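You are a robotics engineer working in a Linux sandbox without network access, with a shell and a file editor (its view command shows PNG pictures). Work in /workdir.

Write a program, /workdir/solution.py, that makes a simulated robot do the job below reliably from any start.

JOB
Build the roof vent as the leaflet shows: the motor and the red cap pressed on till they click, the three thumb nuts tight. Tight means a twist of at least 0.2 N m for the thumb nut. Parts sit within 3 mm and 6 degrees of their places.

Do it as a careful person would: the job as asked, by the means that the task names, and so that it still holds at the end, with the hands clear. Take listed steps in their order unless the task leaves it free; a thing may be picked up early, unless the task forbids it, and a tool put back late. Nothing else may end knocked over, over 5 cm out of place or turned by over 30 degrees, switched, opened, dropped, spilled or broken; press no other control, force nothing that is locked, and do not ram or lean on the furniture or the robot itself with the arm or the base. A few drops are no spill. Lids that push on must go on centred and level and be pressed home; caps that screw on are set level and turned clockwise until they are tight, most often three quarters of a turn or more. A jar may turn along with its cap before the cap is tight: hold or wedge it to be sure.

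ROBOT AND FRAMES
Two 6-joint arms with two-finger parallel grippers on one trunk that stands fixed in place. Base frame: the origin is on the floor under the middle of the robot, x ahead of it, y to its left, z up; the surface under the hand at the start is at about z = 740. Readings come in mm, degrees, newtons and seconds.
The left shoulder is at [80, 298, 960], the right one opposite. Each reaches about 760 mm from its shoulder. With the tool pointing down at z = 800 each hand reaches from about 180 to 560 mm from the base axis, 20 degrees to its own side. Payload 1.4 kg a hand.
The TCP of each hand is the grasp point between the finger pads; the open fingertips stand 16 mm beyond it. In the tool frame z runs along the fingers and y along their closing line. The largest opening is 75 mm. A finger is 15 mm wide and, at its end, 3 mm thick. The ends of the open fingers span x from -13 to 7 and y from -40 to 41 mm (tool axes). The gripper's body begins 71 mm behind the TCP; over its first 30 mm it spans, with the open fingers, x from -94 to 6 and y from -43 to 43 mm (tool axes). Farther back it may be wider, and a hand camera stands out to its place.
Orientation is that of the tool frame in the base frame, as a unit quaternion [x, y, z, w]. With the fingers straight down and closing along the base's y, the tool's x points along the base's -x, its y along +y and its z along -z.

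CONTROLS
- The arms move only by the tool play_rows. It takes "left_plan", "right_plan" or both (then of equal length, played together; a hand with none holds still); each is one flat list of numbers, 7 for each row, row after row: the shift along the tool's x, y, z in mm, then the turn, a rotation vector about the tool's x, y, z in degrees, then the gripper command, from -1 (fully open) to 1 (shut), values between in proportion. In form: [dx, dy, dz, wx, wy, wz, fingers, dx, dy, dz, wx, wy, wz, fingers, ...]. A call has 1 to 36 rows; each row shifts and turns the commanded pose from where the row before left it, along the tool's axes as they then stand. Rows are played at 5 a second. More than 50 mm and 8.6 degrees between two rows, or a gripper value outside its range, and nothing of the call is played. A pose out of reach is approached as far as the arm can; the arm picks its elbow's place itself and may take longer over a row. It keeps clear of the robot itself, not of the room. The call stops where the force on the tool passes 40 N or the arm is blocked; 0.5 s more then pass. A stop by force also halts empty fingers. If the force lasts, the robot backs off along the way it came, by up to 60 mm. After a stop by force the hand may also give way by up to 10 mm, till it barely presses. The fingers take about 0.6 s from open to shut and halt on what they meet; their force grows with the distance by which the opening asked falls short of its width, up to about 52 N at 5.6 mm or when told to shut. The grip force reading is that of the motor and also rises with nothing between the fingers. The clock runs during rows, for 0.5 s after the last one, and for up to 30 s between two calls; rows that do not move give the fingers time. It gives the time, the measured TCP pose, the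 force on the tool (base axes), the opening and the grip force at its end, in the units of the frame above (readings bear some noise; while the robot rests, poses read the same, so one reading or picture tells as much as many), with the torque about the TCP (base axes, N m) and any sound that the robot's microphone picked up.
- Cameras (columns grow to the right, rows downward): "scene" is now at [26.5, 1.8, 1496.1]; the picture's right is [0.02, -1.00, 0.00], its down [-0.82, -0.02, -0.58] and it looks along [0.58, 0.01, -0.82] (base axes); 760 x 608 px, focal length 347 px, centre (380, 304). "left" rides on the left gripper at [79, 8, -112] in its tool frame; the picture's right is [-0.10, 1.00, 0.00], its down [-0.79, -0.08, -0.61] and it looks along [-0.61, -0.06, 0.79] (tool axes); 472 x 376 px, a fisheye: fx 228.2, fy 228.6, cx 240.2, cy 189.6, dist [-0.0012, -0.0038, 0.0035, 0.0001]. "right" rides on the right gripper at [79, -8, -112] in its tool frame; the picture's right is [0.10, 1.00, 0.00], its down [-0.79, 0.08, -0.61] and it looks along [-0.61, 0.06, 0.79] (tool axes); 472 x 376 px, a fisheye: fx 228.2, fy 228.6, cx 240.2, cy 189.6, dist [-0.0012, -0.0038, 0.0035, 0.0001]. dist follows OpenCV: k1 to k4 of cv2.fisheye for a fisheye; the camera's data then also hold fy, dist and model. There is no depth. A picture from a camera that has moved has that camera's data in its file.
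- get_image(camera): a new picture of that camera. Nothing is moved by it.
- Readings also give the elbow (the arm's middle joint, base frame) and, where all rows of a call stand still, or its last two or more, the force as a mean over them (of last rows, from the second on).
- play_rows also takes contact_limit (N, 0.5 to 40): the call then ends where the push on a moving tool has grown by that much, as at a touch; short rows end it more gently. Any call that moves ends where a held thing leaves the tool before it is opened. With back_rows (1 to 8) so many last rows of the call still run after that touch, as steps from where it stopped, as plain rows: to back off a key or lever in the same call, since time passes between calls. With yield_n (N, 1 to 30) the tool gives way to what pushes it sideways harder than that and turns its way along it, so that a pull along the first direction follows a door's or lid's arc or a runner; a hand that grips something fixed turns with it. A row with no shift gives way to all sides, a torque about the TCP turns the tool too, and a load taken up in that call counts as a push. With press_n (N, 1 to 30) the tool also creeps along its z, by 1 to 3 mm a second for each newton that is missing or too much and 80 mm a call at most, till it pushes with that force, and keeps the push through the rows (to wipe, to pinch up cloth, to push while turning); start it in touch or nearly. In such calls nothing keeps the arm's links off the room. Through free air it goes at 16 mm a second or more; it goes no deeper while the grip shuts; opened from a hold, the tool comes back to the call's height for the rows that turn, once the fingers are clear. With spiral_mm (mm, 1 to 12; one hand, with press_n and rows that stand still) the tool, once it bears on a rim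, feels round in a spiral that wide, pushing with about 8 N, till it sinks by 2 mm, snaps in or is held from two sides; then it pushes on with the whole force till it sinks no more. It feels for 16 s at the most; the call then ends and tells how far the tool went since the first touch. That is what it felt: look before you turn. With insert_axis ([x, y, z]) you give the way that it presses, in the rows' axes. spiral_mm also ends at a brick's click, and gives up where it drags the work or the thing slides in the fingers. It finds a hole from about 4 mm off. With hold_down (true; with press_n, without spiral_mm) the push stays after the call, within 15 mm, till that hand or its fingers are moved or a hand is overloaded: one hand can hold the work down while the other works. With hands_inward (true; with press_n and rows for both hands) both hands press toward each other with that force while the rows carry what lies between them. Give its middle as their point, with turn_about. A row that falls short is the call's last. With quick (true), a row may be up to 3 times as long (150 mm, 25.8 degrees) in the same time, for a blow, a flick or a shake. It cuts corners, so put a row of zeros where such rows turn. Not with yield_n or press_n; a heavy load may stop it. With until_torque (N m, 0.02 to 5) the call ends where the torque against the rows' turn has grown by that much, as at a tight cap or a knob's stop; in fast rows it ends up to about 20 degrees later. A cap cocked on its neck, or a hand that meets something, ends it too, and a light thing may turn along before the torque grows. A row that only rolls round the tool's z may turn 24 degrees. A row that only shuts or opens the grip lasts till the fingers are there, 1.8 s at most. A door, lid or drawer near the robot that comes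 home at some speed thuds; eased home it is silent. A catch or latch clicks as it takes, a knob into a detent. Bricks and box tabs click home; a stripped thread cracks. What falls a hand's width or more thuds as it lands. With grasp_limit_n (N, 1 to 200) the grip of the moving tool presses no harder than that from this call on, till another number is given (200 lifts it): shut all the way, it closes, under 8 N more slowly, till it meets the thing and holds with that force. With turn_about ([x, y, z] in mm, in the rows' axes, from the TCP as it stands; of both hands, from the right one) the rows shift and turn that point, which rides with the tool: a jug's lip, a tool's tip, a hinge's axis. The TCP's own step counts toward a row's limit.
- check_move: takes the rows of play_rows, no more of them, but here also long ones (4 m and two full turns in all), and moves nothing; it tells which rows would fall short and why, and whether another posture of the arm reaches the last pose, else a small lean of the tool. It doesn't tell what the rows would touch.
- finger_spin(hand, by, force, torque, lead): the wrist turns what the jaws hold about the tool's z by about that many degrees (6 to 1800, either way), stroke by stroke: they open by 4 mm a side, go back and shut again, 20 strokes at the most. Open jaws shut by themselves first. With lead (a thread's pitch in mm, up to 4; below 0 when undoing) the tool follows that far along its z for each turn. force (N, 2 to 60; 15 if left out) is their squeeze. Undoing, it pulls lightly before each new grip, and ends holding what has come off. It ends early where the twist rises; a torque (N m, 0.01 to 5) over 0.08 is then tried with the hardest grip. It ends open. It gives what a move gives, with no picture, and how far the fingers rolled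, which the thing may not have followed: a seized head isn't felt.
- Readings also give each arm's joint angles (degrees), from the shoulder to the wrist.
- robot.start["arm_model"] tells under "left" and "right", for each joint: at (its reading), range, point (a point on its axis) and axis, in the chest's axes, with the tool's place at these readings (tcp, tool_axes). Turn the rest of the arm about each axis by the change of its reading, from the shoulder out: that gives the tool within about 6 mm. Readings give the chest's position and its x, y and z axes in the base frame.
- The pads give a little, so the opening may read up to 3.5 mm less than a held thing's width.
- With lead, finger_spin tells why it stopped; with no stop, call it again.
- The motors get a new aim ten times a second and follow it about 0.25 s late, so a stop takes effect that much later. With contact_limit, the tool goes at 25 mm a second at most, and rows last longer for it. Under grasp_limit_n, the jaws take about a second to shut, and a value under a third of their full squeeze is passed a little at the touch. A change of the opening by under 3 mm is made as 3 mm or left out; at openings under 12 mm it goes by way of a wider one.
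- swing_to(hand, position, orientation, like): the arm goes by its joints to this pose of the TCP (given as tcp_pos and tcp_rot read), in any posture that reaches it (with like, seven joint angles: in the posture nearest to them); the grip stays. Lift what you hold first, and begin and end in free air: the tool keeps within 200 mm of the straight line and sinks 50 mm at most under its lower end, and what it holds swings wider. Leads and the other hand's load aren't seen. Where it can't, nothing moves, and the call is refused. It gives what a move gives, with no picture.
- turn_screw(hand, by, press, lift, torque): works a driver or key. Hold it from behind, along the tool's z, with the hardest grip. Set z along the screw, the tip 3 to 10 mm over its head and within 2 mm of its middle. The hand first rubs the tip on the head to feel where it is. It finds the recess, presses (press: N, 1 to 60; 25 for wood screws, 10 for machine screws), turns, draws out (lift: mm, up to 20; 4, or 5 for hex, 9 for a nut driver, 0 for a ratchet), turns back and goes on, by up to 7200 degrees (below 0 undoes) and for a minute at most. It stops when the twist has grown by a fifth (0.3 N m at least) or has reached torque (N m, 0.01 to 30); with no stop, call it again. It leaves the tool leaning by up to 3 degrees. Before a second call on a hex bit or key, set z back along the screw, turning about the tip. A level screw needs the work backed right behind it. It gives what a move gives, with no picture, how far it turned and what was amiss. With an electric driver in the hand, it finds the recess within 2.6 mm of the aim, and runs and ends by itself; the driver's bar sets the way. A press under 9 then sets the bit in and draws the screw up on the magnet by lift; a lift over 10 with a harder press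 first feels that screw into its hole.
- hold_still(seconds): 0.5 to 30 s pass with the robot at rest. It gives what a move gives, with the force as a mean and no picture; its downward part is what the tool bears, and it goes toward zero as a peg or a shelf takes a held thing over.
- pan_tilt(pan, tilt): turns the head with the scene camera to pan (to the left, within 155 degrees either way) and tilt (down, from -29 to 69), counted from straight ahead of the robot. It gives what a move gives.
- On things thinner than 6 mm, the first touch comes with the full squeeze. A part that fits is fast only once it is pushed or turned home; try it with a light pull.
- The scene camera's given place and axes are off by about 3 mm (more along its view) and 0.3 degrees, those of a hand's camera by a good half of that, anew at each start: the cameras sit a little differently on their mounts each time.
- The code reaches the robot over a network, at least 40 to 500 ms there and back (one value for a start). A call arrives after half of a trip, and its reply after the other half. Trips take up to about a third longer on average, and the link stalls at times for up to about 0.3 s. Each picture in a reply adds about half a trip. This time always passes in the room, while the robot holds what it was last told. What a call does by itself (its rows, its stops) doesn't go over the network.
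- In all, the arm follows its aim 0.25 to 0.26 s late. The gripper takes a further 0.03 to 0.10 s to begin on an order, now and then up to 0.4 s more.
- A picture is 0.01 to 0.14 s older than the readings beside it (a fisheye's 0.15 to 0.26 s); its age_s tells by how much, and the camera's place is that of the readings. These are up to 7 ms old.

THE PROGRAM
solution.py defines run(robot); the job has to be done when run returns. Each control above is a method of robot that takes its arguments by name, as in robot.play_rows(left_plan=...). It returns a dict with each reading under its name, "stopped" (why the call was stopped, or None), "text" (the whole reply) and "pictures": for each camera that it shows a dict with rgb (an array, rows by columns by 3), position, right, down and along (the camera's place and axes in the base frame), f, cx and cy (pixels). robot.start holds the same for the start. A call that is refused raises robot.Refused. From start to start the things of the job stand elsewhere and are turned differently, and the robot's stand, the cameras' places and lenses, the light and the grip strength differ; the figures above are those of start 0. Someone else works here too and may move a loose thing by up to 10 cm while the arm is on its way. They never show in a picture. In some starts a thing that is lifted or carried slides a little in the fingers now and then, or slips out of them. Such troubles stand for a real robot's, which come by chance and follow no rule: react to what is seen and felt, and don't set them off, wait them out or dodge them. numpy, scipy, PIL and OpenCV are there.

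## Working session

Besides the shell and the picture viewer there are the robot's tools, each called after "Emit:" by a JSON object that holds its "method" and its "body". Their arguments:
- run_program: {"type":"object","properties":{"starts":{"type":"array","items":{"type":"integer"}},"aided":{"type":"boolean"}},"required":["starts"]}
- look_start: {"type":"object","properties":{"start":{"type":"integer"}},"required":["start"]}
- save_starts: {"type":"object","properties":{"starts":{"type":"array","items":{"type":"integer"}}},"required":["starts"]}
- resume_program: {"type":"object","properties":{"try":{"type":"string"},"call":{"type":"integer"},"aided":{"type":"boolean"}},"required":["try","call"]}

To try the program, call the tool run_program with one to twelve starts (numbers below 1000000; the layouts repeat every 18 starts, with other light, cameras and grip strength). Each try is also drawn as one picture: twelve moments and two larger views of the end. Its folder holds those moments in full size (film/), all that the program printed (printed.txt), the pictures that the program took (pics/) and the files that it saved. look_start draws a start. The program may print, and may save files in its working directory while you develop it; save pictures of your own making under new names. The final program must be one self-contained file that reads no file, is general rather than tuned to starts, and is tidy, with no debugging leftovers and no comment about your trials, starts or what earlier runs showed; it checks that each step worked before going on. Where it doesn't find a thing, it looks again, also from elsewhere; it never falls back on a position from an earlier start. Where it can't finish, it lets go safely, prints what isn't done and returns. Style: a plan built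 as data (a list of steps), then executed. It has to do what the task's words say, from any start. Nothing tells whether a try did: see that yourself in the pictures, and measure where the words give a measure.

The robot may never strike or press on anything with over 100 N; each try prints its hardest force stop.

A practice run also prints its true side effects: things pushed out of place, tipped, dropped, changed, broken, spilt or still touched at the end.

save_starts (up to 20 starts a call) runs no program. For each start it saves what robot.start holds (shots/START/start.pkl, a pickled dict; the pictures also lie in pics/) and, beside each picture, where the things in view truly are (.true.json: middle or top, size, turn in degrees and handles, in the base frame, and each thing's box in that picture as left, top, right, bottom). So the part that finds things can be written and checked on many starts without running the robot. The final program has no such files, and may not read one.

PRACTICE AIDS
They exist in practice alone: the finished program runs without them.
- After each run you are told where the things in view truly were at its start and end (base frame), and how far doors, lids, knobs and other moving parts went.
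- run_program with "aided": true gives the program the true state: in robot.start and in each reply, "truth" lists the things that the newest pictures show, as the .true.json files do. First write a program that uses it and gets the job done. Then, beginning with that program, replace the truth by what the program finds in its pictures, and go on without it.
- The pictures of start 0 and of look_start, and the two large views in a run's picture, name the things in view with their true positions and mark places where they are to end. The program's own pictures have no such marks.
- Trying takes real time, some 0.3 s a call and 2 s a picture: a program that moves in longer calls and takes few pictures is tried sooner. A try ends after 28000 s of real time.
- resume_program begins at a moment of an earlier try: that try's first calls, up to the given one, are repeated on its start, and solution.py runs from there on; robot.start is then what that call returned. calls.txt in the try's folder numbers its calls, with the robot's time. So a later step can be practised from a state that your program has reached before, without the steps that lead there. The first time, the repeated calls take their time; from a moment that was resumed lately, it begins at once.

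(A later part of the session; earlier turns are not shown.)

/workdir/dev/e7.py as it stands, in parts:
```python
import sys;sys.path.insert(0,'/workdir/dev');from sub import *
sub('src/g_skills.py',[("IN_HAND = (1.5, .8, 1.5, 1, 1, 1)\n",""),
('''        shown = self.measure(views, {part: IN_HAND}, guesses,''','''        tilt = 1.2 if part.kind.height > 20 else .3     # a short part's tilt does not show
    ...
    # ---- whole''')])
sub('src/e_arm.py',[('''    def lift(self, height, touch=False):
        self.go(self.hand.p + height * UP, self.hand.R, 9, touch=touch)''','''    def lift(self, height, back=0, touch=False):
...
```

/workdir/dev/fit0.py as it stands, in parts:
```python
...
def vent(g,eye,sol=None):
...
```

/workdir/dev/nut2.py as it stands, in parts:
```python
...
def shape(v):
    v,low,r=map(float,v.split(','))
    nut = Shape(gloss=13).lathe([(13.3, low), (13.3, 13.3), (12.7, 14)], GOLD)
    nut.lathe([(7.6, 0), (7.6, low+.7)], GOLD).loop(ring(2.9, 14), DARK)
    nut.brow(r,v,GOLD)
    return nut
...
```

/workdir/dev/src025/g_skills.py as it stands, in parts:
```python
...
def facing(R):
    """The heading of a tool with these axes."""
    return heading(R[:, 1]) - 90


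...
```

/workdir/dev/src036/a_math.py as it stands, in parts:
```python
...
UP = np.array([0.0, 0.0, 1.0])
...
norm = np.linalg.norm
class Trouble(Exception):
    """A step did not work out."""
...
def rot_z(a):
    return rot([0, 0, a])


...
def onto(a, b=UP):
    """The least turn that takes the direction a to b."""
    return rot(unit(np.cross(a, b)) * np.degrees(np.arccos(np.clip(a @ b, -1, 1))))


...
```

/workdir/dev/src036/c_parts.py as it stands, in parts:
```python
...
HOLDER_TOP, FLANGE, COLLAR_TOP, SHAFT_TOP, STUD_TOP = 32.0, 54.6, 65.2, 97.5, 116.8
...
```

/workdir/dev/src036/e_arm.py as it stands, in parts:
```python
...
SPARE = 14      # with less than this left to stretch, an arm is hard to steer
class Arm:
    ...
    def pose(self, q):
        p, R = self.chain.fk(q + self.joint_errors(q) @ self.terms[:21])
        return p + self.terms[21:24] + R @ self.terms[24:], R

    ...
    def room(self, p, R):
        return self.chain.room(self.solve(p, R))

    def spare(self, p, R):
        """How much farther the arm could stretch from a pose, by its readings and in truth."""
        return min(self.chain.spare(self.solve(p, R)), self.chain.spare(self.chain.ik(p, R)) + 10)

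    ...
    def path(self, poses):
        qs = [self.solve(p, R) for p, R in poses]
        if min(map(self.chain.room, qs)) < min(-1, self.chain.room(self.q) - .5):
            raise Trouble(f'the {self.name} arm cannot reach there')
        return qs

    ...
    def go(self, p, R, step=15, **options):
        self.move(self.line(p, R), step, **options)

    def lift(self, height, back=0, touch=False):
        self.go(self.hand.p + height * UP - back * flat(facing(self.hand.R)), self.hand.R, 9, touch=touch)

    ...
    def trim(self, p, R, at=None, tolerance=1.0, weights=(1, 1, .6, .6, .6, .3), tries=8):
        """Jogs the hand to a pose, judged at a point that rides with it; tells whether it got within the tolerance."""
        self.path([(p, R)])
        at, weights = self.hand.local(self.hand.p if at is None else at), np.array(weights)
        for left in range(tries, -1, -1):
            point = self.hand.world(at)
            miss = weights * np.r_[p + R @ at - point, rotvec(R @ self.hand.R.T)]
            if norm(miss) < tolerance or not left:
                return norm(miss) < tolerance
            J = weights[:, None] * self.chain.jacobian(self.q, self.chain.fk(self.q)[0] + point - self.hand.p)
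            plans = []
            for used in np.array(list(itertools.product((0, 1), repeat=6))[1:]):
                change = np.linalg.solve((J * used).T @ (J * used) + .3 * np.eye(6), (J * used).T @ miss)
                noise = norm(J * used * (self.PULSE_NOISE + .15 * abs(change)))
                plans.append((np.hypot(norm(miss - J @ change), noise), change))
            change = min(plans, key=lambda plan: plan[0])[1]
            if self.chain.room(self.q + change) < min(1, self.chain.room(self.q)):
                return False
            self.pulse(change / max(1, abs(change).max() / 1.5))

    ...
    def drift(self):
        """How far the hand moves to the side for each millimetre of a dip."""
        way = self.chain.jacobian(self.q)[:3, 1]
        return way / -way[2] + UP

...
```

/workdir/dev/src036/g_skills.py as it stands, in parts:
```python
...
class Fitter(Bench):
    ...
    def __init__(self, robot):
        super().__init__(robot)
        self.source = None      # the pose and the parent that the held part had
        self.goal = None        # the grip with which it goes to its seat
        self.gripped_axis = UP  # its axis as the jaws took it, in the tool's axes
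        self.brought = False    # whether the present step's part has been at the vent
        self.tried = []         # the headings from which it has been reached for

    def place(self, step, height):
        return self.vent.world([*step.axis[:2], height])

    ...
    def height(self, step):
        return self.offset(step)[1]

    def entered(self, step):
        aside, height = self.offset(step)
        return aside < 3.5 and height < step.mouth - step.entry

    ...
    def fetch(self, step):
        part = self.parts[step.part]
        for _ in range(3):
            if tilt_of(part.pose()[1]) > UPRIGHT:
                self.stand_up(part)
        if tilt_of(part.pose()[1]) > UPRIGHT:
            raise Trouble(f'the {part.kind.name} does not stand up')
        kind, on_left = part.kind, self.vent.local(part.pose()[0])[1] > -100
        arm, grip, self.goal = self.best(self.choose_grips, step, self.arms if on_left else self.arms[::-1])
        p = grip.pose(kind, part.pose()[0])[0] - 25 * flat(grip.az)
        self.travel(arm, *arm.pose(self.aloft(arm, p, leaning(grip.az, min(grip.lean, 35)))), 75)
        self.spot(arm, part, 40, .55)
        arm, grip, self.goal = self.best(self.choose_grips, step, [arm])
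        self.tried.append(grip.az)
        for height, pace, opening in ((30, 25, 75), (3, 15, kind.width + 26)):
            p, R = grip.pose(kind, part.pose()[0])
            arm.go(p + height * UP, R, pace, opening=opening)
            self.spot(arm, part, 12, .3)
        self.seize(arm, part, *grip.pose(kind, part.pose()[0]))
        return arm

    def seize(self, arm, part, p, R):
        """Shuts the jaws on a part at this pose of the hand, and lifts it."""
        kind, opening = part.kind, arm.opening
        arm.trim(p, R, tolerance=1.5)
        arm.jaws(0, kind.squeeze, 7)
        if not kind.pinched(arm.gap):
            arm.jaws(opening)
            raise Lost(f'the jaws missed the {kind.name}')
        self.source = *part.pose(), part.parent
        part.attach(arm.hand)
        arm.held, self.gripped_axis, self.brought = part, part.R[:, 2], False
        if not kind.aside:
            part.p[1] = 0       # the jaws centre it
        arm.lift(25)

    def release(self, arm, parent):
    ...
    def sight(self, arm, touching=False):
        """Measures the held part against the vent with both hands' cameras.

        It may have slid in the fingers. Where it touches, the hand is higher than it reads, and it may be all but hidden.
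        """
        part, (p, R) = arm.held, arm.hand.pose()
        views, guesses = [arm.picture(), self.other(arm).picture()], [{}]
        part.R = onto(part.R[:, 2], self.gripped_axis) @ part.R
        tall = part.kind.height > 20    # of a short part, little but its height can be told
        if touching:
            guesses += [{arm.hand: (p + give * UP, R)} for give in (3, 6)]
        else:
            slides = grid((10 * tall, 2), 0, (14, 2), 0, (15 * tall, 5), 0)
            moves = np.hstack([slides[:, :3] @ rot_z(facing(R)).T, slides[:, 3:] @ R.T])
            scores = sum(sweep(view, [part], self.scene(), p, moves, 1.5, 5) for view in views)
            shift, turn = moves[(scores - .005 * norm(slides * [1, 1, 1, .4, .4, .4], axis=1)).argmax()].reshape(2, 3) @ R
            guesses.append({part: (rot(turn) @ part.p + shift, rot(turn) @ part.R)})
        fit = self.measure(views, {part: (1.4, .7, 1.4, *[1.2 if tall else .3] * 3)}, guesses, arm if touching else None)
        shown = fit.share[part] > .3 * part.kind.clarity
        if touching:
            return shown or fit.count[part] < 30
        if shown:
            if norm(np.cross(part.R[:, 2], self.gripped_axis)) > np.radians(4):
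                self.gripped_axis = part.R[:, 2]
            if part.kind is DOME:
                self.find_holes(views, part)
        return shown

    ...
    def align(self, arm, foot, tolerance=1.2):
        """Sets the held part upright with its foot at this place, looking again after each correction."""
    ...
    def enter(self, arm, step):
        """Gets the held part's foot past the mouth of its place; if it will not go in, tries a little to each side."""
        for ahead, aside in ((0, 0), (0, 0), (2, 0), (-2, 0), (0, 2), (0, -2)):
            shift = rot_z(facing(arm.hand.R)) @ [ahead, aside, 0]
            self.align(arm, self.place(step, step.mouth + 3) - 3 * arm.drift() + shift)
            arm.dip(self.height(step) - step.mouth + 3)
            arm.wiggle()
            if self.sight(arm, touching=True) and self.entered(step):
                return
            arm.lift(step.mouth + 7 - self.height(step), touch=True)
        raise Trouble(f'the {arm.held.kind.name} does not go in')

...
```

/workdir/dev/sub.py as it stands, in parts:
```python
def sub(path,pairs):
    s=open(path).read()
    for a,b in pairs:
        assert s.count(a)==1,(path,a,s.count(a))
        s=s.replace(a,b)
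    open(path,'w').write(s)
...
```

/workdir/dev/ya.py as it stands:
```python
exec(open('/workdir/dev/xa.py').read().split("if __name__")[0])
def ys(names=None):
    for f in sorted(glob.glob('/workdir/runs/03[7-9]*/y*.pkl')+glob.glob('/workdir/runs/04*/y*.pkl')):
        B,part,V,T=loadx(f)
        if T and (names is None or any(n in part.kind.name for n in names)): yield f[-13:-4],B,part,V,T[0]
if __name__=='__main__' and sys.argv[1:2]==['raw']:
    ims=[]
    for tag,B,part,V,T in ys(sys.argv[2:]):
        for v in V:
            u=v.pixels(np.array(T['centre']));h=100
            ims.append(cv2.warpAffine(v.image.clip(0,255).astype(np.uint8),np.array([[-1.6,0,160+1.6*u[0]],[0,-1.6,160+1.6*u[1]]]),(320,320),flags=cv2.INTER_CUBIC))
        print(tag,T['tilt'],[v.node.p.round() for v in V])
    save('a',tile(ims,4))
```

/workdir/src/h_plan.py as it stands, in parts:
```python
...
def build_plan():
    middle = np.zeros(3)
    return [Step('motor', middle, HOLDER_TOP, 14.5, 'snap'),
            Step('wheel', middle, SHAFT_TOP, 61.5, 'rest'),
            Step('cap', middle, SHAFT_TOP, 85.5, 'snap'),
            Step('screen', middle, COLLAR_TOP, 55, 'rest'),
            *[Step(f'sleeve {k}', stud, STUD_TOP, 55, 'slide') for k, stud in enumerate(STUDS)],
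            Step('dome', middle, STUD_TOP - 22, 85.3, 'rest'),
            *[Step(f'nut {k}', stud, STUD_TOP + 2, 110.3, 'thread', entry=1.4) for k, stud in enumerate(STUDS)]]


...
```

```bash
cd /workdir && export OMP_NUM_THREADS=1 OPENBLAS_NUM_THREADS=1; cp -r src dev/src036b; cat > /tmp/e.py <<'E'
import sys;sys.path.insert(0,'/workdir/dev')
from sub import *
sub('src/e_arm.py',[("            if self.chain.room(self.q + change) < min(1, self.chain.room(self.q)):\n",
"            if self.chain.room(self.q + change) < min(1, self.chain.room(self.q)) or self.chain.spare(self.q) < SPARE / 2 + 1:\n")])
sub('src/g_skills.py',[
("        self.gripped_axis = UP  # its axis as the jaws took it, in the tool's axes\n","        self.gripped = None     # its foot and its axis as they were last seen well, in the tool's axes\n"),
("return aside < 3.5 and height","return aside < 6 and height"),
("""            p, R = grip.pose(kind, part.pose()[0])
            arm.go(""","""            p, R = grip.pose(kind, part.pose()[0])
            if arm.spare(p, R) < SPARE and len(self.tried) == 1:
                raise Trouble(f'the {kind.name} is hard to reach from this side')
            arm.go("""),
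("""        arm.held, self.gripped_axis, self.brought = part, part.R[:, 2], False
        if not kind.aside:
            part.p[1] = 0       # the jaws centre it
""","""        if not kind.aside:
            part.p[1] = 0       # the jaws centre it
        arm.held, self.gripped, self.brought = part, (part.p, part.R[:, 2]), False
"""),
("        part.R = onto(part.R[:, 2], self.gripped_axis) @ part.R\n","        foot, axis = self.gripped\n        part.p, part.R = foot, onto(part.R[:, 2], axis) @ part.R\n"),
("""        if shown:
            if norm(np.cross(part.R[:, 2], self.gripped_axis)) > np.radians(4):
                self.gripped_axis = part.R[:, 2]
""","""        if shown:
            slid = norm(part.p - foot) > 3 or part.pose()[0][2] > self.vent.p[2] + COLLAR_TOP
            self.gripped = part.p if slid else foot, part.R[:, 2] if norm(np.cross(part.R[:, 2], axis)) > np.radians(4) else axis
"""),
("""        for ahead, aside in ((0, 0), (0, 0), (2, 0), (-2, 0), (0, 2), (0, -2)):
            shift = rot_z(facing(arm.hand.R)) @ [ahead, aside, 0]
            self.align(arm, self.place(step, step.mouth + 3) - 3 * arm.drift() + shift)
""","""        for ahead, aside, over in ((0, 0, 3), (0, 0, 4), (2, 0, 5), (-2, 0, 5), (0, 2, 5), (0, -2, 5)):
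            shift = rot_z(facing(arm.hand.R)) @ [ahead, aside, 0]
            self.align(arm, self.place(step, step.mouth + over) - over * arm.drift() + shift)
"""),
("arm.lift(step.mouth + 7 - self.height(step), touch=True)\n        raise","arm.lift(step.mouth + 8 - self.height(step), touch=True)\n        raise"),
])
sub('src/h_plan.py',[("HOLDER_TOP, 14.5","HOLDER_TOP + 1.5, 14.5")])
E
python3 /tmp/e.py; grep -h DROP runs/038_*/debug.txt | sed -E 's/array//g; s/ +/ /g' | cut -c1-100;  python3 dev/ya.py raw wheel motor | cut -c1-20
```

```text
[139] DROP -cap from [ -1. -1. 113.] to [(([-130., 161., 21.]), -27.0, 87)] 4
[164] DROP -screen from [ 0. -0. 81.] to [(([-6., -3., 80.]), -115.0, 0)] 4
[104] DROP -sleeve 1 from [-37. 66. 140.] to [(([-48., 75., 81.]), -162.0, 0)] 4
[130] DROP -sleeve 2 from [-39. -65. 134.] to [(([71., -2., 81.]), -135.0, 0)] 4
[157] DROP -dome from [ 7. 3. 141.] to [(([-112., -3., 89.]), -78.0, 40)] 4
[41] DROP -motor from [-0. -0. 69.] to [(([19., -4., 58.]), -103.0, 58)] 4
[65] DROP -screen from [ 15. 0. 114.] to [(([-0., 14., 87.]), -80.0, 7)] 4
[42] DROP -motor from [ 6. -0. 99.] to [(([ 7., -28., 57.]), -135.0, 62)] 4
[68] DROP -screen from [-1. 2. 79.] to [(([ 4., 15., 88.]), -102.0, 7)] 4
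[42] DROP -motor from [ 4. -3. 96.] to [(([-23., -10., 56.]), -123.0, 63)] 4
[68] DROP -wheel from [ 2. -2. 131.] to [(([15., -5., 67.]), -121.0, 31)] 4
[158] DROP -nut 0 from [ 80. -0. 144.] to [(([ 13., 35., 124.]), -106.0, 6)] 4
[183] DROP -nut 1 from [-38. 67. 134.] to [(([-40., 66., 123.]), -116.0, 0)] 4
[208] DROP -nut 2 from [-39. -68. 135.] to [(([-39., -68., 123.]), -137.0, 0)] 4
[79] DROP -wheel from [ 0. 1. 115.] to [(([ -4., 0., 103.]), -146.0, 43)] 4
[308] DROP -wheel from [ 0. -2. 119.] to [(([20., 15., 56.]), -58.0, 71)] 4
[71] DROP -wheel from [ -1. -6. 132.] to [(([12., 21., 77.]), -92.0, 5)] 4
[97] DROP -screen from [ 6. -3. 130.] to [(([15., 26., 87.]), -113.0, 7)] 4
[91] DROP -wheel from [ -1. -5. 128.] to [(([ 0., 32., 77.]), -110.0, 6)] 4
[117] DROP -dome from [ 0. 6. 126.] to [(([ 3., -5., 126.]), -87.0, 0)] 4
[103] DROP -cap from [ 3. 0. 120.] to [(([ 74., 305., 9.]), -170.0, 180)] 4
[128] DROP -screen from [ 5. 3. 92.] to [(([-6., 0., 80.]), -177.0, 0)] 4
224/y0041 58 [array(
225/y0042 62 [array(
226/y0042 63 [array(
226/y0068 31 [array(
228/y0079 43 [array(
229/y0308 71 [array(
231/y0071 5 [array([
232/y0091 6 [array([
```

```bash
cd /workdir && export OMP_NUM_THREADS=1; python3 -c "
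import cv2
im=cv2.imread('v/a.png');h=im.shape[0]//2
import numpy as np
cv2.imwrite('v/a.png',cv2.resize(np.hstack([im[:h],im[h:]]),None,fx=.75,fy=.75,interpolation=cv2.INTER_AREA))"
```

```text
(no output)
```

View /workdir/v/a.png

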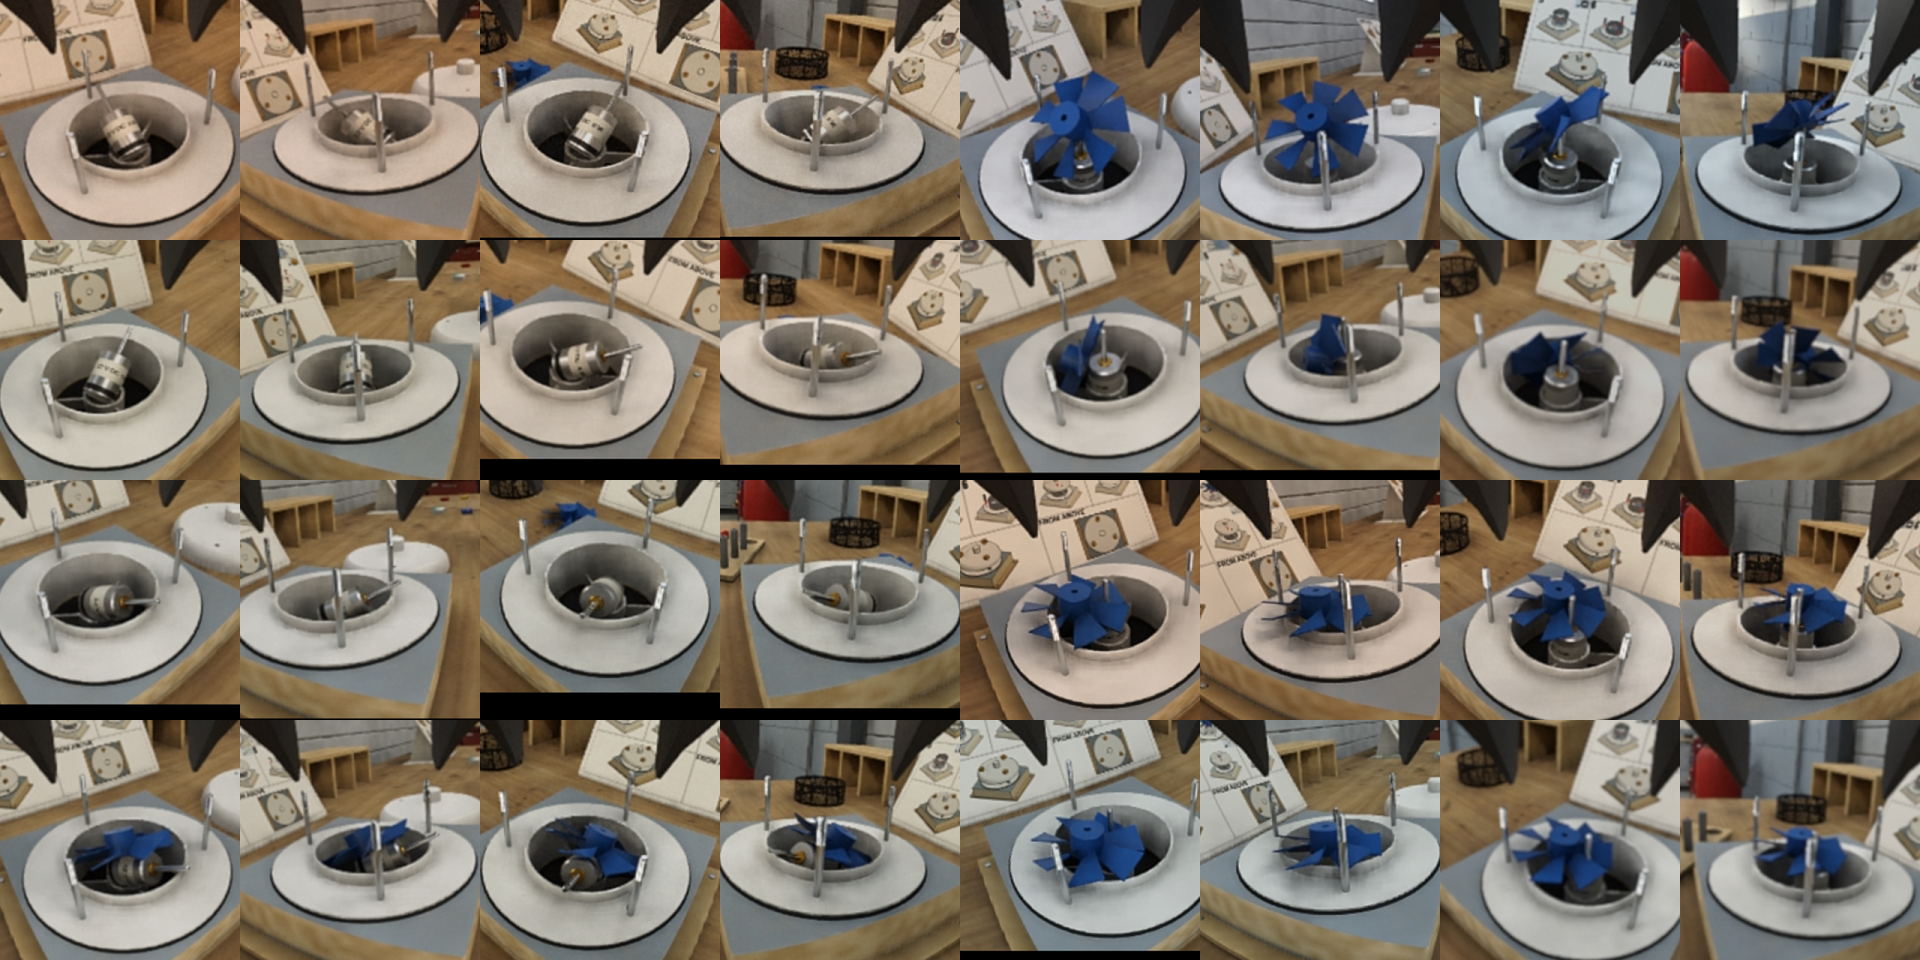

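```bash
cd /workdir; wc -l src/*.py; cat src/g_skills.py
```

```text
  151 src/a_math.py
  178 src/b_shape.py
  133 src/c_parts.py
  218 src/d_vision.py
  274 src/e_arm.py
  360 src/f_bench.py
  505 src/g_skills.py
   35 src/h_plan.py
 1854 total
# ---------------------------------------------------------------- handling the parts

PITCH = 1.0
TIGHT, FIRM = .22, .4   # N m


@dataclass
class Grip:
    """How a hand stands to an upright part: its heading and lean, and to which side the part's axis lies."""
    az: float
    lean: float
    side: int = 1

    def pose(self, kind, foot):
        offset = kind.grip * UP - kind.ahead * flat(self.az) - self.side * kind.aside * flat(self.az + 90)
        return foot + offset, leaning(self.az, self.lean)


class Fitter(Bench):
    """Picks parts up, brings them to their seats and makes them fast."""

    def __init__(self, robot):
        super().__init__(robot)
        self.source = None      # the pose and the parent that the held part had
        self.goal = None        # the grip with which it goes to its seat
        self.gripped = None     # its foot and its axis as they were last seen well, in the tool's axes
        self.brought = False    # whether the present step's part has been at the vent
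        self.tried = []         # the headings from which it has been reached for

    def place(self, step, height):
        return self.vent.world([*step.axis[:2], height])

    def offset(self, step):
        """How far the step's part is beside its axis, and the height of its foot."""
        foot = self.vent.local(self.parts[step.part].pose()[0])
        return norm(foot[:2] - step.axis[:2]), foot[2]

    def height(self, step):
        return self.offset(step)[1]

    def entered(self, step):
        aside, height = self.offset(step)
        return aside < 6 and height < step.mouth - step.entry

    def is_set(self, step):
        """Whether the part was let go at the vent and last seen home; for a nut, on its stud."""
        aside, height = self.offset(step)
        if self.parts[step.part].parent is not self.vent or aside > 4:
            return False
        if step.fastening == 'snap' and not any(arm.clicked for arm in self.arms):
            return False
        return height < (step.mouth + 1 if step.fastening == 'thread' else step.seat + 3.5)

    def holder(self):
        return next((arm for arm in self.arms if arm.held is not None), None)

    # ---- choosing grips

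    def merit(self, arm, part, p, R, rise, gap):
        """How well a pose suits a hand that holds this part, and the poses up to rise above it."""
        qs = [arm.solve(p + height * UP, R) for height in (0, rise)]
        room = min(map(arm.chain.room, qs))
        if room < 3:
            return -99
        clear, stretched = self.clearance(p, R, gap, [part]), max(65 - min(q[2] for q in qs), 0)
        return min(room, 12) + 3 * min(clear, 4) + .5 * min(clear, 14) - .3 * stretched - .06 * abs(qs[0][4] - 90)

    def rate_pick(self, arm, part, grip):
        """The merit of a grip on a standing part; a clear view counts, and so does a heading that has not failed yet."""
        p, R = grip.pose(part.kind, part.pose()[0])
        merit = self.merit(arm, part, p, R, 40, part.kind.width + 22)
        if merit > -20:
            merit -= 6 * self.hidden(part, p + R @ arm.camera.p) + 3 * sum(abs(wrap(grip.az - az)) < 15 for az in self.tried)
        return merit

    def choose_stroke(self, arm, step):
        """The best stroke for turning a nut: its merit, and the grips at which it begins and ends."""
        nut, foot, strokes = self.parts[step.part], self.place(step, step.seat), [(-99, None, None)]
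        natural = heading(foot - arm.chain.points[0])

        def ease(grip, spare):
            p, R = grip.pose(NUT, foot)
            room = min(arm.room(p, R), arm.room(p + 6 * UP, R), 12)
            return room / 6 if room > 3 and arm.spare(p + 6 * UP, R) > spare and self.clearance(p, R, 40, [nut]) > 1.5 else 0

        for spare, penalty in ((SPARE, 0), (-99, 10)):
            for lean in (36, 40, 44, 48, 50, 52, 53, 54, 56, 58):
                grips = [Grip(natural + turn, lean) for turn in range(48, -49, -3)]
                for fits, run in itertools.groupby([(ease(grip, spare), grip) for grip in grips], lambda rated: rated[0] > 0):
                    eases, run = zip(*run)
                    if fits and len(run) > 6:
                        strokes.append((sum(eases) - .2 * abs(lean - 45) - penalty, run[0], run[-1]))
            if len(strokes) > 1:
                break
        return max(strokes, key=lambda stroke: stroke[0])

    def choose_grips(self, arm, step):
        """The best pair of grips with one lean: its merit, the grip at the part's place and that at its seat."""
        part, seat, options = self.parts[step.part], self.place(step, step.seat), [(-99, None, None)]
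        kind, natural, leans = part.kind, heading(seat - arm.chain.points[0]), range(22, 65, 3)
        rate = lambda grip: (self.merit(arm, part, *grip.pose(kind, seat), step.mouth - step.seat + 15, kind.width + 12), grip)
        if kind is NUT:
            stroke, first, last = self.choose_stroke(arm, step)
            if first is None:
                return options[0]
            past_knob = lambda az: min(abs(wrap(az - heading(seat - self.vent.p))), 20)
            leans, middle = [first.lean], (first.az + last.az) / 2
            start = max(np.arange(last.az + 12, first.az - 5, 2), key=lambda az: past_knob(az) - .2 * abs(az - middle - 12))
        for lean, side in itertools.product(leans, (1, -1) if kind.aside else (1,)):
            grips = [Grip(heading(part.pose()[0] - arm.chain.points[0]) + turn, lean, side) for turn in range(-48, 49, 12)]
            picks = [(self.rate_pick(arm, part, grip), grip) for grip in grips]
            if kind is DOME:
                turn = self.misturn(part)
                pairs = [(pick, rate(Grip(natural + wrap(pick[1].az + turn - natural, STUD_SPACING), lean))) for pick in picks]
            elif kind is NUT:
                pairs = itertools.product(picks, [(min(stroke, 30), Grip(start, lean))])
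            else:
                pairs = itertools.product(picks, [rate(Grip(natural + turn, lean, side)) for turn in range(-48, 49, 12)])
            options += [(min(a[0], b[0]) + .3 * max(a[0], b[0]) - .12 * abs(lean - 35), a[1], b[1]) for a, b in pairs]
        return max(options, key=lambda option: option[0])

    def best(self, choose, step, arms):
        """The arm with the best choice, and that choice; the first of the arms is taken unless it is clearly worse."""
        merit, *choice = choose(arms[0], step)
        arm = arms[0]
        if merit < 25 and len(arms) > 1:
            rival, *its_choice = choose(arms[1], step)
            if rival > merit + 8:
                arm, merit, choice = arms[1], rival, its_choice
        if merit < -20:
            raise Trouble(f'no hand reaches both the {self.parts[step.part].kind.name} and its seat')
        return arm, *choice

    def misturn(self, dome):
        """How far the dome has to turn for its holes to meet the studs."""
        return wrap(heading(self.vent.R[:, 0]) - heading(dome.pose()[1][:, 0]), STUD_SPACING)

    # ---- picking up and letting go

    def fetch(self, step):
        part = self.parts[step.part]
        for _ in range(3):
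            if tilt_of(part.pose()[1]) > UPRIGHT:
                self.stand_up(part)
        if tilt_of(part.pose()[1]) > UPRIGHT:
            raise Trouble(f'the {part.kind.name} does not stand up')
        kind, on_left = part.kind, self.vent.local(part.pose()[0])[1] > -100
        arm, grip, self.goal = self.best(self.choose_grips, step, self.arms if on_left else self.arms[::-1])
        p = grip.pose(kind, part.pose()[0])[0] - 25 * flat(grip.az)
        self.travel(arm, *arm.pose(self.aloft(arm, p, leaning(grip.az, min(grip.lean, 35)))), 75)
        self.spot(arm, part, 40, .55)
        arm, grip, self.goal = self.best(self.choose_grips, step, [arm])
        self.tried.append(grip.az)
        for height, pace, opening in ((30, 25, 75), (3, 15, kind.width + 26)):
            p, R = grip.pose(kind, part.pose()[0])
            if arm.spare(p, R) < SPARE and len(self.tried) == 1:
                raise Trouble(f'the {kind.name} is hard to reach from this side')
            arm.go(p + height * UP, R, pace, opening=opening)
            self.spot(arm, part, 12, .3)
        self.seize(arm, part, *grip.pose(kind, part.pose()[0]))
        return arm

    def seize(self, arm, part, p, R):
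        """Shuts the jaws on a part at this pose of the hand, and lifts it."""
        kind, opening = part.kind, arm.opening
        arm.trim(p, R, tolerance=1.5)
        arm.jaws(0, kind.squeeze, 7)
        if not kind.pinched(arm.gap):
            arm.jaws(opening)
            raise Lost(f'the jaws missed the {kind.name}')
        self.source = *part.pose(), part.parent
        part.attach(arm.hand)
        if not kind.aside:
            part.p[1] = 0       # the jaws centre it
        arm.held, self.gripped, self.brought = part, (part.p, part.R[:, 2]), False
        arm.lift(25)

    def release(self, arm, parent):
        part, arm.held = arm.held, None
        part.attach(parent)
        arm.jaws(part.kind.width + 12)
        if part.kind is not NUT or parent is not self.vent:
            arm.lift(35, back=8)

    def set_down(self, arm, p, R, parent):
        """Lets the held part go where it touches down with the hand at this pose."""
        self.travel(arm, p + 12 * UP, R)
        arm.trim(p + 10 * UP, R, arm.held.pose()[0])
        arm.lift(-12.5, touch=True)
        self.release(arm, parent)

    def put_back(self, arm):
        """Sets the held part down as it was found."""
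        foot, axes, parent = self.source
        R = axes @ arm.held.R.T
        self.set_down(arm, foot - R @ arm.held.p, R, parent)

    # ---- standing a fallen part up

    def pinch(self, part, R):
        """The hand's pose that has the fingertips round a fallen part's middle, clear of the ground."""
        kind, middle = part.kind, part.world(part.kind.middle)
        p = middle - (16 - .55 * min(kind.radius, kind.middle[2])) * R[:, 2]
        tips = box((-5.5, 6), (-kind.width / 2, kind.width / 2), (16,)) @ R.T + p
        return p + max((self.ground(tips) - tips[:, 2]).max(), 0) * UP, R

    def choose_turnover(self, arm, part):
        """How best to turn a fallen part toward upright by a change of lean: merit, first pose, last lean.

        Where there is no room for that, the part is only laid elsewhere.
        """
        axis, options = part.R[:, 2], []
        for az, lean in itertools.product(heading(axis) + np.arange(0, 360, 20), range(-40, 51, 10)):
            (p, R), tilt = self.pinch(part, leaning(az, lean)), tip_toward(axis, az)
            for turn in (np.clip(tilt, -90, 90), wrap(tilt, 90)):
                if abs(R[:, 1] @ axis) < .1 and -46 < lean + turn < 56:
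                    merit = self.merit(arm, part, p + 4 * UP, R, 30, part.kind.width + 14)
                    merit -= .12 * abs(tilt - turn) + .04 * abs(lean + turn / 2 - 15)
                    options += [(merit, p, R, np.clip(lean + turn, -42, 52))] * int(merit > -25)
        return self.first_in_reach(arm, options)

    def choose_landing(self, arm, lean):
        """The pose, at this lean, that sets the held part on a free spot of the table, with room to turn it further."""
        part, options = arm.held, []
        X = part.shape.vertices @ part.R.T + part.p
        for spot in grid((40, 40), (250, 50), 0) + [390, 200 * arm.side, TABLE]:
            free = self.distance(ring(30, TABLE + 10, spot[:2]), [part])
            for az in range(-180, 180, 20) if free > 15 else ():
                p, R = spot - (X @ leaning(az, lean)[2]).min() * UP, leaning(az, lean)
                merits = [self.merit(arm, part, spot + 20 * UP, leaning(az, end), 40, part.kind.width + 14) for end in (-40, 50)]
                options.append((min(merits) + .1 * min(free, 50) - .02 * abs(spot[1] - self.vent.p[1] - 150), p, R))
        merit, *pose = self.first_in_reach(arm, options)
        if merit < 0:
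            raise Trouble(f'there is no room to set the {part.kind.name} down')
        return pose

    def stand_up(self, part):
        """Turns a fallen part upright, by a quarter turn at the most."""
        arm, (merit, *choice) = max(((arm, self.choose_turnover(arm, part)) for arm in self.arms), key=lambda option: option[1][0])
        if not choice:
            raise Trouble(f'no hand gets at the fallen {part.kind.name}')
        p, R, lean = choice
        self.travel(arm, p + 30 * UP, R, 75)
        self.measure([arm.picture()], {part: (1.5, 1.5, .7, 1, 1, 2)})
        arm.go(*self.pinch(part, R), opening=part.kind.width + 14, touch=True)
        self.seize(arm, part, *self.pinch(part, R))
        self.set_down(arm, *self.choose_landing(arm, lean), None)
        if not self.examine(part, self.look_round(part)):
            raise Lost(f'the {part.kind.name} has rolled away')

    # ---- bringing a part to its seat

    def watch(self, arm, step):
        """Brings the other hand's camera to look from the side at the spot where a hand will set its part."""
        watcher, az, target, options = self.other(arm), facing(arm.hand.R), self.place(step, step.mouth + 10), []
        poses = [self.bringing(arm, self.place(step, height)) for height in (step.seat, step.mouth, step.mouth + 25)]
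        offsets = [(stud - target) * [1, 1, 0] for stud in self.vent.world(STUDS)]
        best_turn = 60 if arm.held.kind is NUT else 90
        for turn, lean, distance in itertools.product(range(48, 137, 8), (35, 45), range(130, 260, 15)):
            way = flat(az + turn * arm.side)
            p, R = target - distance * way + 75 * UP, leaning(az + turn * arm.side, lean)
            room = watcher.room(p, R)
            if room > 3:
                open_view = min([28] + [abs(np.cross(way, d)[2]) for d in offsets if d @ way < -20])
                options.append((min(room, 10) - .12 * abs(turn - best_turn) + .3 * open_view - .1 * distance + .1 * lean, p, R))
        for _, p, R in sorted(options, key=lambda option: -option[0]):
            if all(self.apart(pose, (p, R)) > ELBOW_ROOM for pose in poses) and self.clearance(p, R, 75) > 15:
                with contextlib.suppress(Trouble):
                    route = self.route(watcher, p, R)
                    if not self.crowded(watcher, route):
                        break
        else:
            raise Trouble('the other hand finds no place to look from')
        watcher.move(route, opening=75)

    def bringing(self, arm, foot, spin=0):
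        """The hand's pose that has the held part upright with its foot at this place, turned by spin."""
        p, R = arm.held.pose()
        turn = rot_z(spin) @ onto(R[:, 2])
        return foot + turn @ (arm.hand.p - p), turn @ arm.hand.R

    def sight(self, arm, touching=False):
        """Measures the held part against the vent with both hands' cameras.

        It may have slid in the fingers. Where it touches, the hand is higher than it reads, and it may be all but hidden.
        """
        part, (p, R) = arm.held, arm.hand.pose()
        views, guesses = [arm.picture(), self.other(arm).picture()], [{}]
        foot, axis = self.gripped
        part.p, part.R = foot, onto(part.R[:, 2], axis) @ part.R
        tall = part.kind.height > 20    # of a short part, little but its height can be told
        if touching:
            guesses += [{arm.hand: (p + give * UP, R)} for give in (3, 6)]
        else:
            slides = grid((10 * tall, 2), 0, (14, 2), 0, (15 * tall, 5), 0)
            moves = np.hstack([slides[:, :3] @ rot_z(facing(R)).T, slides[:, 3:] @ R.T])
            scores = sum(sweep(view, [part], self.scene(), p, moves, 1.5, 5) for view in views)
            shift, turn = moves[(scores - .005 * norm(slides * [1, 1, 1, .4, .4, .4], axis=1)).argmax()].reshape(2, 3) @ R
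            guesses.append({part: (rot(turn) @ part.p + shift, rot(turn) @ part.R)})
        fit = self.measure(views, {part: (1.4, .7, 1.4, *[1.2 if tall else .3] * 3)}, guesses, arm if touching else None)
        shown = fit.share[part] > .3 * part.kind.clarity
        if touching:
            return shown or fit.count[part] < 30
        if shown:
            slid = norm(part.p - foot) > 3 or part.pose()[0][2] > self.vent.p[2] + COLLAR_TOP
            self.gripped = part.p if slid else foot, part.R[:, 2] if norm(np.cross(part.R[:, 2], axis)) > np.radians(4) else axis
            if part.kind is DOME:
                self.find_holes(views, part)
        return shown

    def present(self, arm, step):
        """Carries the held part to just over its place, with the other hand looking on."""
        over = self.place(step, max(step.mouth + 18, 72))
        self.travel(arm, *self.bringing(arm, over, wrap(self.goal.az - facing(arm.hand.R))))
        self.brought = True
        self.watch(arm, step)
        if not self.sight(arm):
            raise Trouble(f'the {arm.held.kind.name} does not show in the fingers')

    def align(self, arm, foot, tolerance=1.2):
        """Sets the held part upright with its foot at this place, looking again after each correction."""
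        part, keyed = arm.held, arm.held.kind is DOME
        for _ in range(4):
            p, R = self.bringing(arm, foot, self.misturn(part) if keyed else 0)
            if norm(p - arm.hand.p) > 12 or norm(rotvec(R @ arm.hand.R.T)) > 3:
                arm.go(p + 3 * UP, R)
            arm.trim(p, R, part.pose()[0], tolerance, (1, 1, .4, .6, .6, 1.3 if keyed else .2))
            before = part.pose()[0]
            self.sight(arm)
            moved, off = (norm((part.pose()[0] - place)[:2]) for place in (before, foot))
            if moved < tolerance and off < 1.5 * tolerance and not (keyed and abs(self.misturn(part)) > 1.2):
                break

    def enter(self, arm, step):
        """Gets the held part's foot past the mouth of its place; if it will not go in, tries a little to each side."""
        for ahead, aside, over in ((0, 0, 3), (0, 0, 4), (2, 0, 5), (-2, 0, 5), (0, 2, 5), (0, -2, 5)):
            shift = rot_z(facing(arm.hand.R)) @ [ahead, aside, 0]
            self.align(arm, self.place(step, step.mouth + over) - over * arm.drift() + shift)
            arm.dip(self.height(step) - step.mouth + 3)
            arm.wiggle()
            if self.sight(arm, touching=True) and self.entered(step):
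                return
            arm.lift(step.mouth + 8 - self.height(step), touch=True)
        raise Trouble(f'the {arm.held.kind.name} does not go in')

    def lower(self, arm, step):
        arm.lift(step.seat - 2 - self.height(step), touch=True)
        if self.height(step) > step.seat + 4:
            arm.wiggle(4)

    # ---- the ways of making a part fast

    def slide(self, arm, step):
        """Takes the part as far down as the fingers have room; it slides the rest of the way by itself."""
        arm.lift(step.seat + 7 - self.height(step), touch=True)

    def rest(self, arm, step):
        self.lower(arm, step)
        arm.push(4)

    def snap(self, arm, step):
        self.lower(arm, step)
        for force in (12, 17, 22):
            if not arm.clicked:
                arm.push(force)
        if not arm.clicked:
            arm.play([arm.q] * 3, touch=True, press_n=28, insert_axis=(-UP @ arm.hand.R).tolist())
        if not arm.clicked:
            raise Trouble(f'the {arm.held.kind.name} does not click')

    def thread(self, arm, step):
        """Gives the nut the first bit of a turn, and tries with a light pull whether the thread has caught."""
        foot, (p, R) = arm.held.pose()[0], arm.hand.pose()
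        angle = max(wrap(self.best(self.choose_stroke, step, [arm])[2].az - facing(R)), -25)
        turns = [rot_z(share * angle) for share in np.linspace(0, 1, 9)[1:]]
        qs = arm.course(arm.path((foot + turn @ (p - foot), turn @ R) for turn in turns), 20)
        arm.play(arm.chase(qs, 3), touch=True)
        arm.lift(16, touch=True)
        if self.height(step) > step.mouth + 4:
            raise Trouble('the nut does not catch on its stud')

    def inspect(self, step):
        """Looks with both hands' cameras whether the part is on its axis, and how high; tells whether it shows there."""
        part, views = self.parts[step.part], [arm.picture() for arm in self.arms]
        height = step.mouth - 2.5 if step.fastening == 'thread' else step.seat + .5
        part.attach(self.vent)
        part.p, part.R = np.array([*step.axis[:2], height]), onto(part.R[:, 2]) @ part.R
        span = (step.mouth - step.seat) / 2
        moves = grid(0, 0, (span + 3, 1.5), 0, 0, (part.kind.period / 2, 4)) + (step.seat + span - height) * np.eye(6)[2]
        best = moves[sum(sweep(view, [part], self.scene(), part.pose()[0], moves, 1.3, 5) for view in views).argmax()]
        fit = self.measure(views, {part: (1, 1, 1.5, 1.5, 1.5, 2)}, [{}, {part: (part.p + best[:3], rot(best[3:]) @ part.R)}])
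        return fit.share[part] > .6 * part.kind.clarity and self.offset(step)[0] < 4

    def install(self, step):
        arm = self.holder() or self.fetch(step)
        if not self.entered(step):
            self.present(arm, step)
            self.enter(arm, step)
        getattr(self, step.fastening)(arm, step)
        self.release(arm, self.vent)
        if not self.inspect(step):
            raise Lost(f'the {self.parts[step.part].kind.name} does not show at its seat')
        if not self.is_set(step):
            raise Trouble(f'the {self.parts[step.part].kind.name} is not home')

    # ---- screwing a nut down

    def round_nut(self, arm, nut, start, end, lean):
        """Joint angles that take the hand round the nut from one heading to another, a row each."""
        n = int(abs(end - start) / 7.5) + 1
        shares = np.r_[0, (np.arange(n) + .5) / n, 1]
        return np.array(arm.path(Grip(start + (end - start) * share, lean).pose(NUT, nut.pose()[0]) for share in shares))

    def swing_round(self, arm, nut, grip):
        """Takes the open hand round the nut to a grip, and measures the nut's height from there unless the knob hides it."""
        qs = self.round_nut(arm, nut, facing(arm.hand.R), grip.az, grip.lean)
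        arm.play([arm.q, *arm.chase(qs), qs[-1]], [NUT.width + 12] * (len(qs) + 3))
        self.measure([arm.picture()], {nut: (0, 0, .7, 0, 0, 0)})

    def stroke(self, arm, nut, first, last, hard, torque):
        """Turns the nut from one grip to another; tells whether the jaws kept it, and the twist that it held against."""
        self.swing_round(arm, nut, first)
        arm.trim(*first.pose(NUT, nut.pose()[0]), tolerance=3, weights=(.8, .8, 1, .3, .3, .1), tries=3)
        forth = [arm.q, *arm.chase(self.round_nut(arm, nut, first.az, last.az, first.lean), 1)]
        stopped = arm.play(forth, [NUT.width - (6.7 if hard else 5.2)] * len(forth), touch=True, until_torque=torque)
        return NUT.pinched(arm.gap), torque if 'torque' in (stopped or '') else arm.twist

    def screw_down(self, step):
        """Turns the nut, stroke by stroke, till it is down and has held against the twist time after time."""
        nut = self.parts[step.part]
        arm, first, last = self.best(self.choose_stroke, step, sorted(self.arms, key=lambda arm: norm(arm.hand.p - nut.pose()[0])))
        self.park(self.other(arm))
        if norm(arm.hand.p - nut.pose()[0]) > 35:
            self.travel(arm, *last.pose(NUT, nut.pose()[0]), NUT.width + 12)
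        nut.p, nut.R = np.array([*step.axis[:2], nut.p[2]]), EYE3
        drop, due, signs, misses, held, twists = PITCH * (first.az - last.az) / 360, nut.p[2], 0, 0, False, []
        while signs < 4:
            if due < step.seat - 4:
                raise Trouble('the nut does not come tight')
            torque = FIRM if held and signs >= 2 else TIGHT
            kept, twist = self.stroke(arm, nut, first, last, signs > 0 or due < step.seat - 1, torque)
            due, misses, held = due - drop, 0 if kept else misses + 1, kept and twist > .8 * TIGHT
            if misses > 3:
                raise Lost('the jaws do not find the nut on its stud')
            if held:
                signs += nut.p[2] < step.seat + 2.5
                twists.append(twist)
            elif kept and torque == TIGHT:
                signs, nut.p[2] = max(signs - .5, 0), max(nut.p[2] - drop, step.seat)
        self.swing_round(arm, nut, Grip(last.az + 12, last.lean))
        if nut.p[2] > step.seat + 2.5:
            raise Trouble('the nut binds before it is down')
        print(f'{step.part}: held against', *[f'{twist:.2f}' for twist in twists[-4:]], 'N m')
        arm.lift(25, back=6)

    # ---- whole steps

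    def recover(self, step, trouble, again):
        """Gets ready for another go at a step. A part that keeps giving trouble in the fingers is set down, to be taken anew."""
        arm = self.holder()
        if arm is not None:
            if again or tilt_of(self.source[1]) > UPRIGHT:
                self.put_back(arm)
            return
        for arm in self.arms:
            if arm.gap < 60:
                arm.jaws(min(arm.gap + 12, 75))
        if self.brought:
            for arm in sorted(self.arms, key=lambda arm: norm(arm.hand.p - self.vent.p)):
                self.overlook(arm, *VIEWPOINTS[1])
            if self.inspect(step):
                return
        if self.brought or isinstance(trouble, Lost):
            self.search(self.parts[step.part])

    def carry_out(self, step):
        """Does a step; after a mishap it sets things right and tries again, a few times."""
        mishap, self.tried = None, []
        self.brought = self.left.clicked = self.right.clicked = False
        for attempt in range(8):
            try:
                if mishap:
                    print(f'{step.part}: {mishap}; trying again')
                    self.recover(step, mishap, attempt % 2 == 0)
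                if not self.is_set(step):
                    self.install(step)
                if step.fastening == 'thread':
                    self.screw_down(step)
                return
            except (Trouble, self.robot.Refused) as trouble:
                mishap = trouble
        raise mishap

    def withdraw(self):
        """Sets down what is still held, and takes the hands away."""
        for arm in sorted(self.arms, key=lambda arm: arm.held is not None):
            with contextlib.suppress(Trouble, self.robot.Refused):
                if arm.held is not None:
                    self.put_back(arm)
            with contextlib.suppress(Trouble, self.robot.Refused):
                if arm.held is None:
                    arm.jaws(max(arm.opening, min(arm.gap + 12, 75)))
                    self.park(arm)
```

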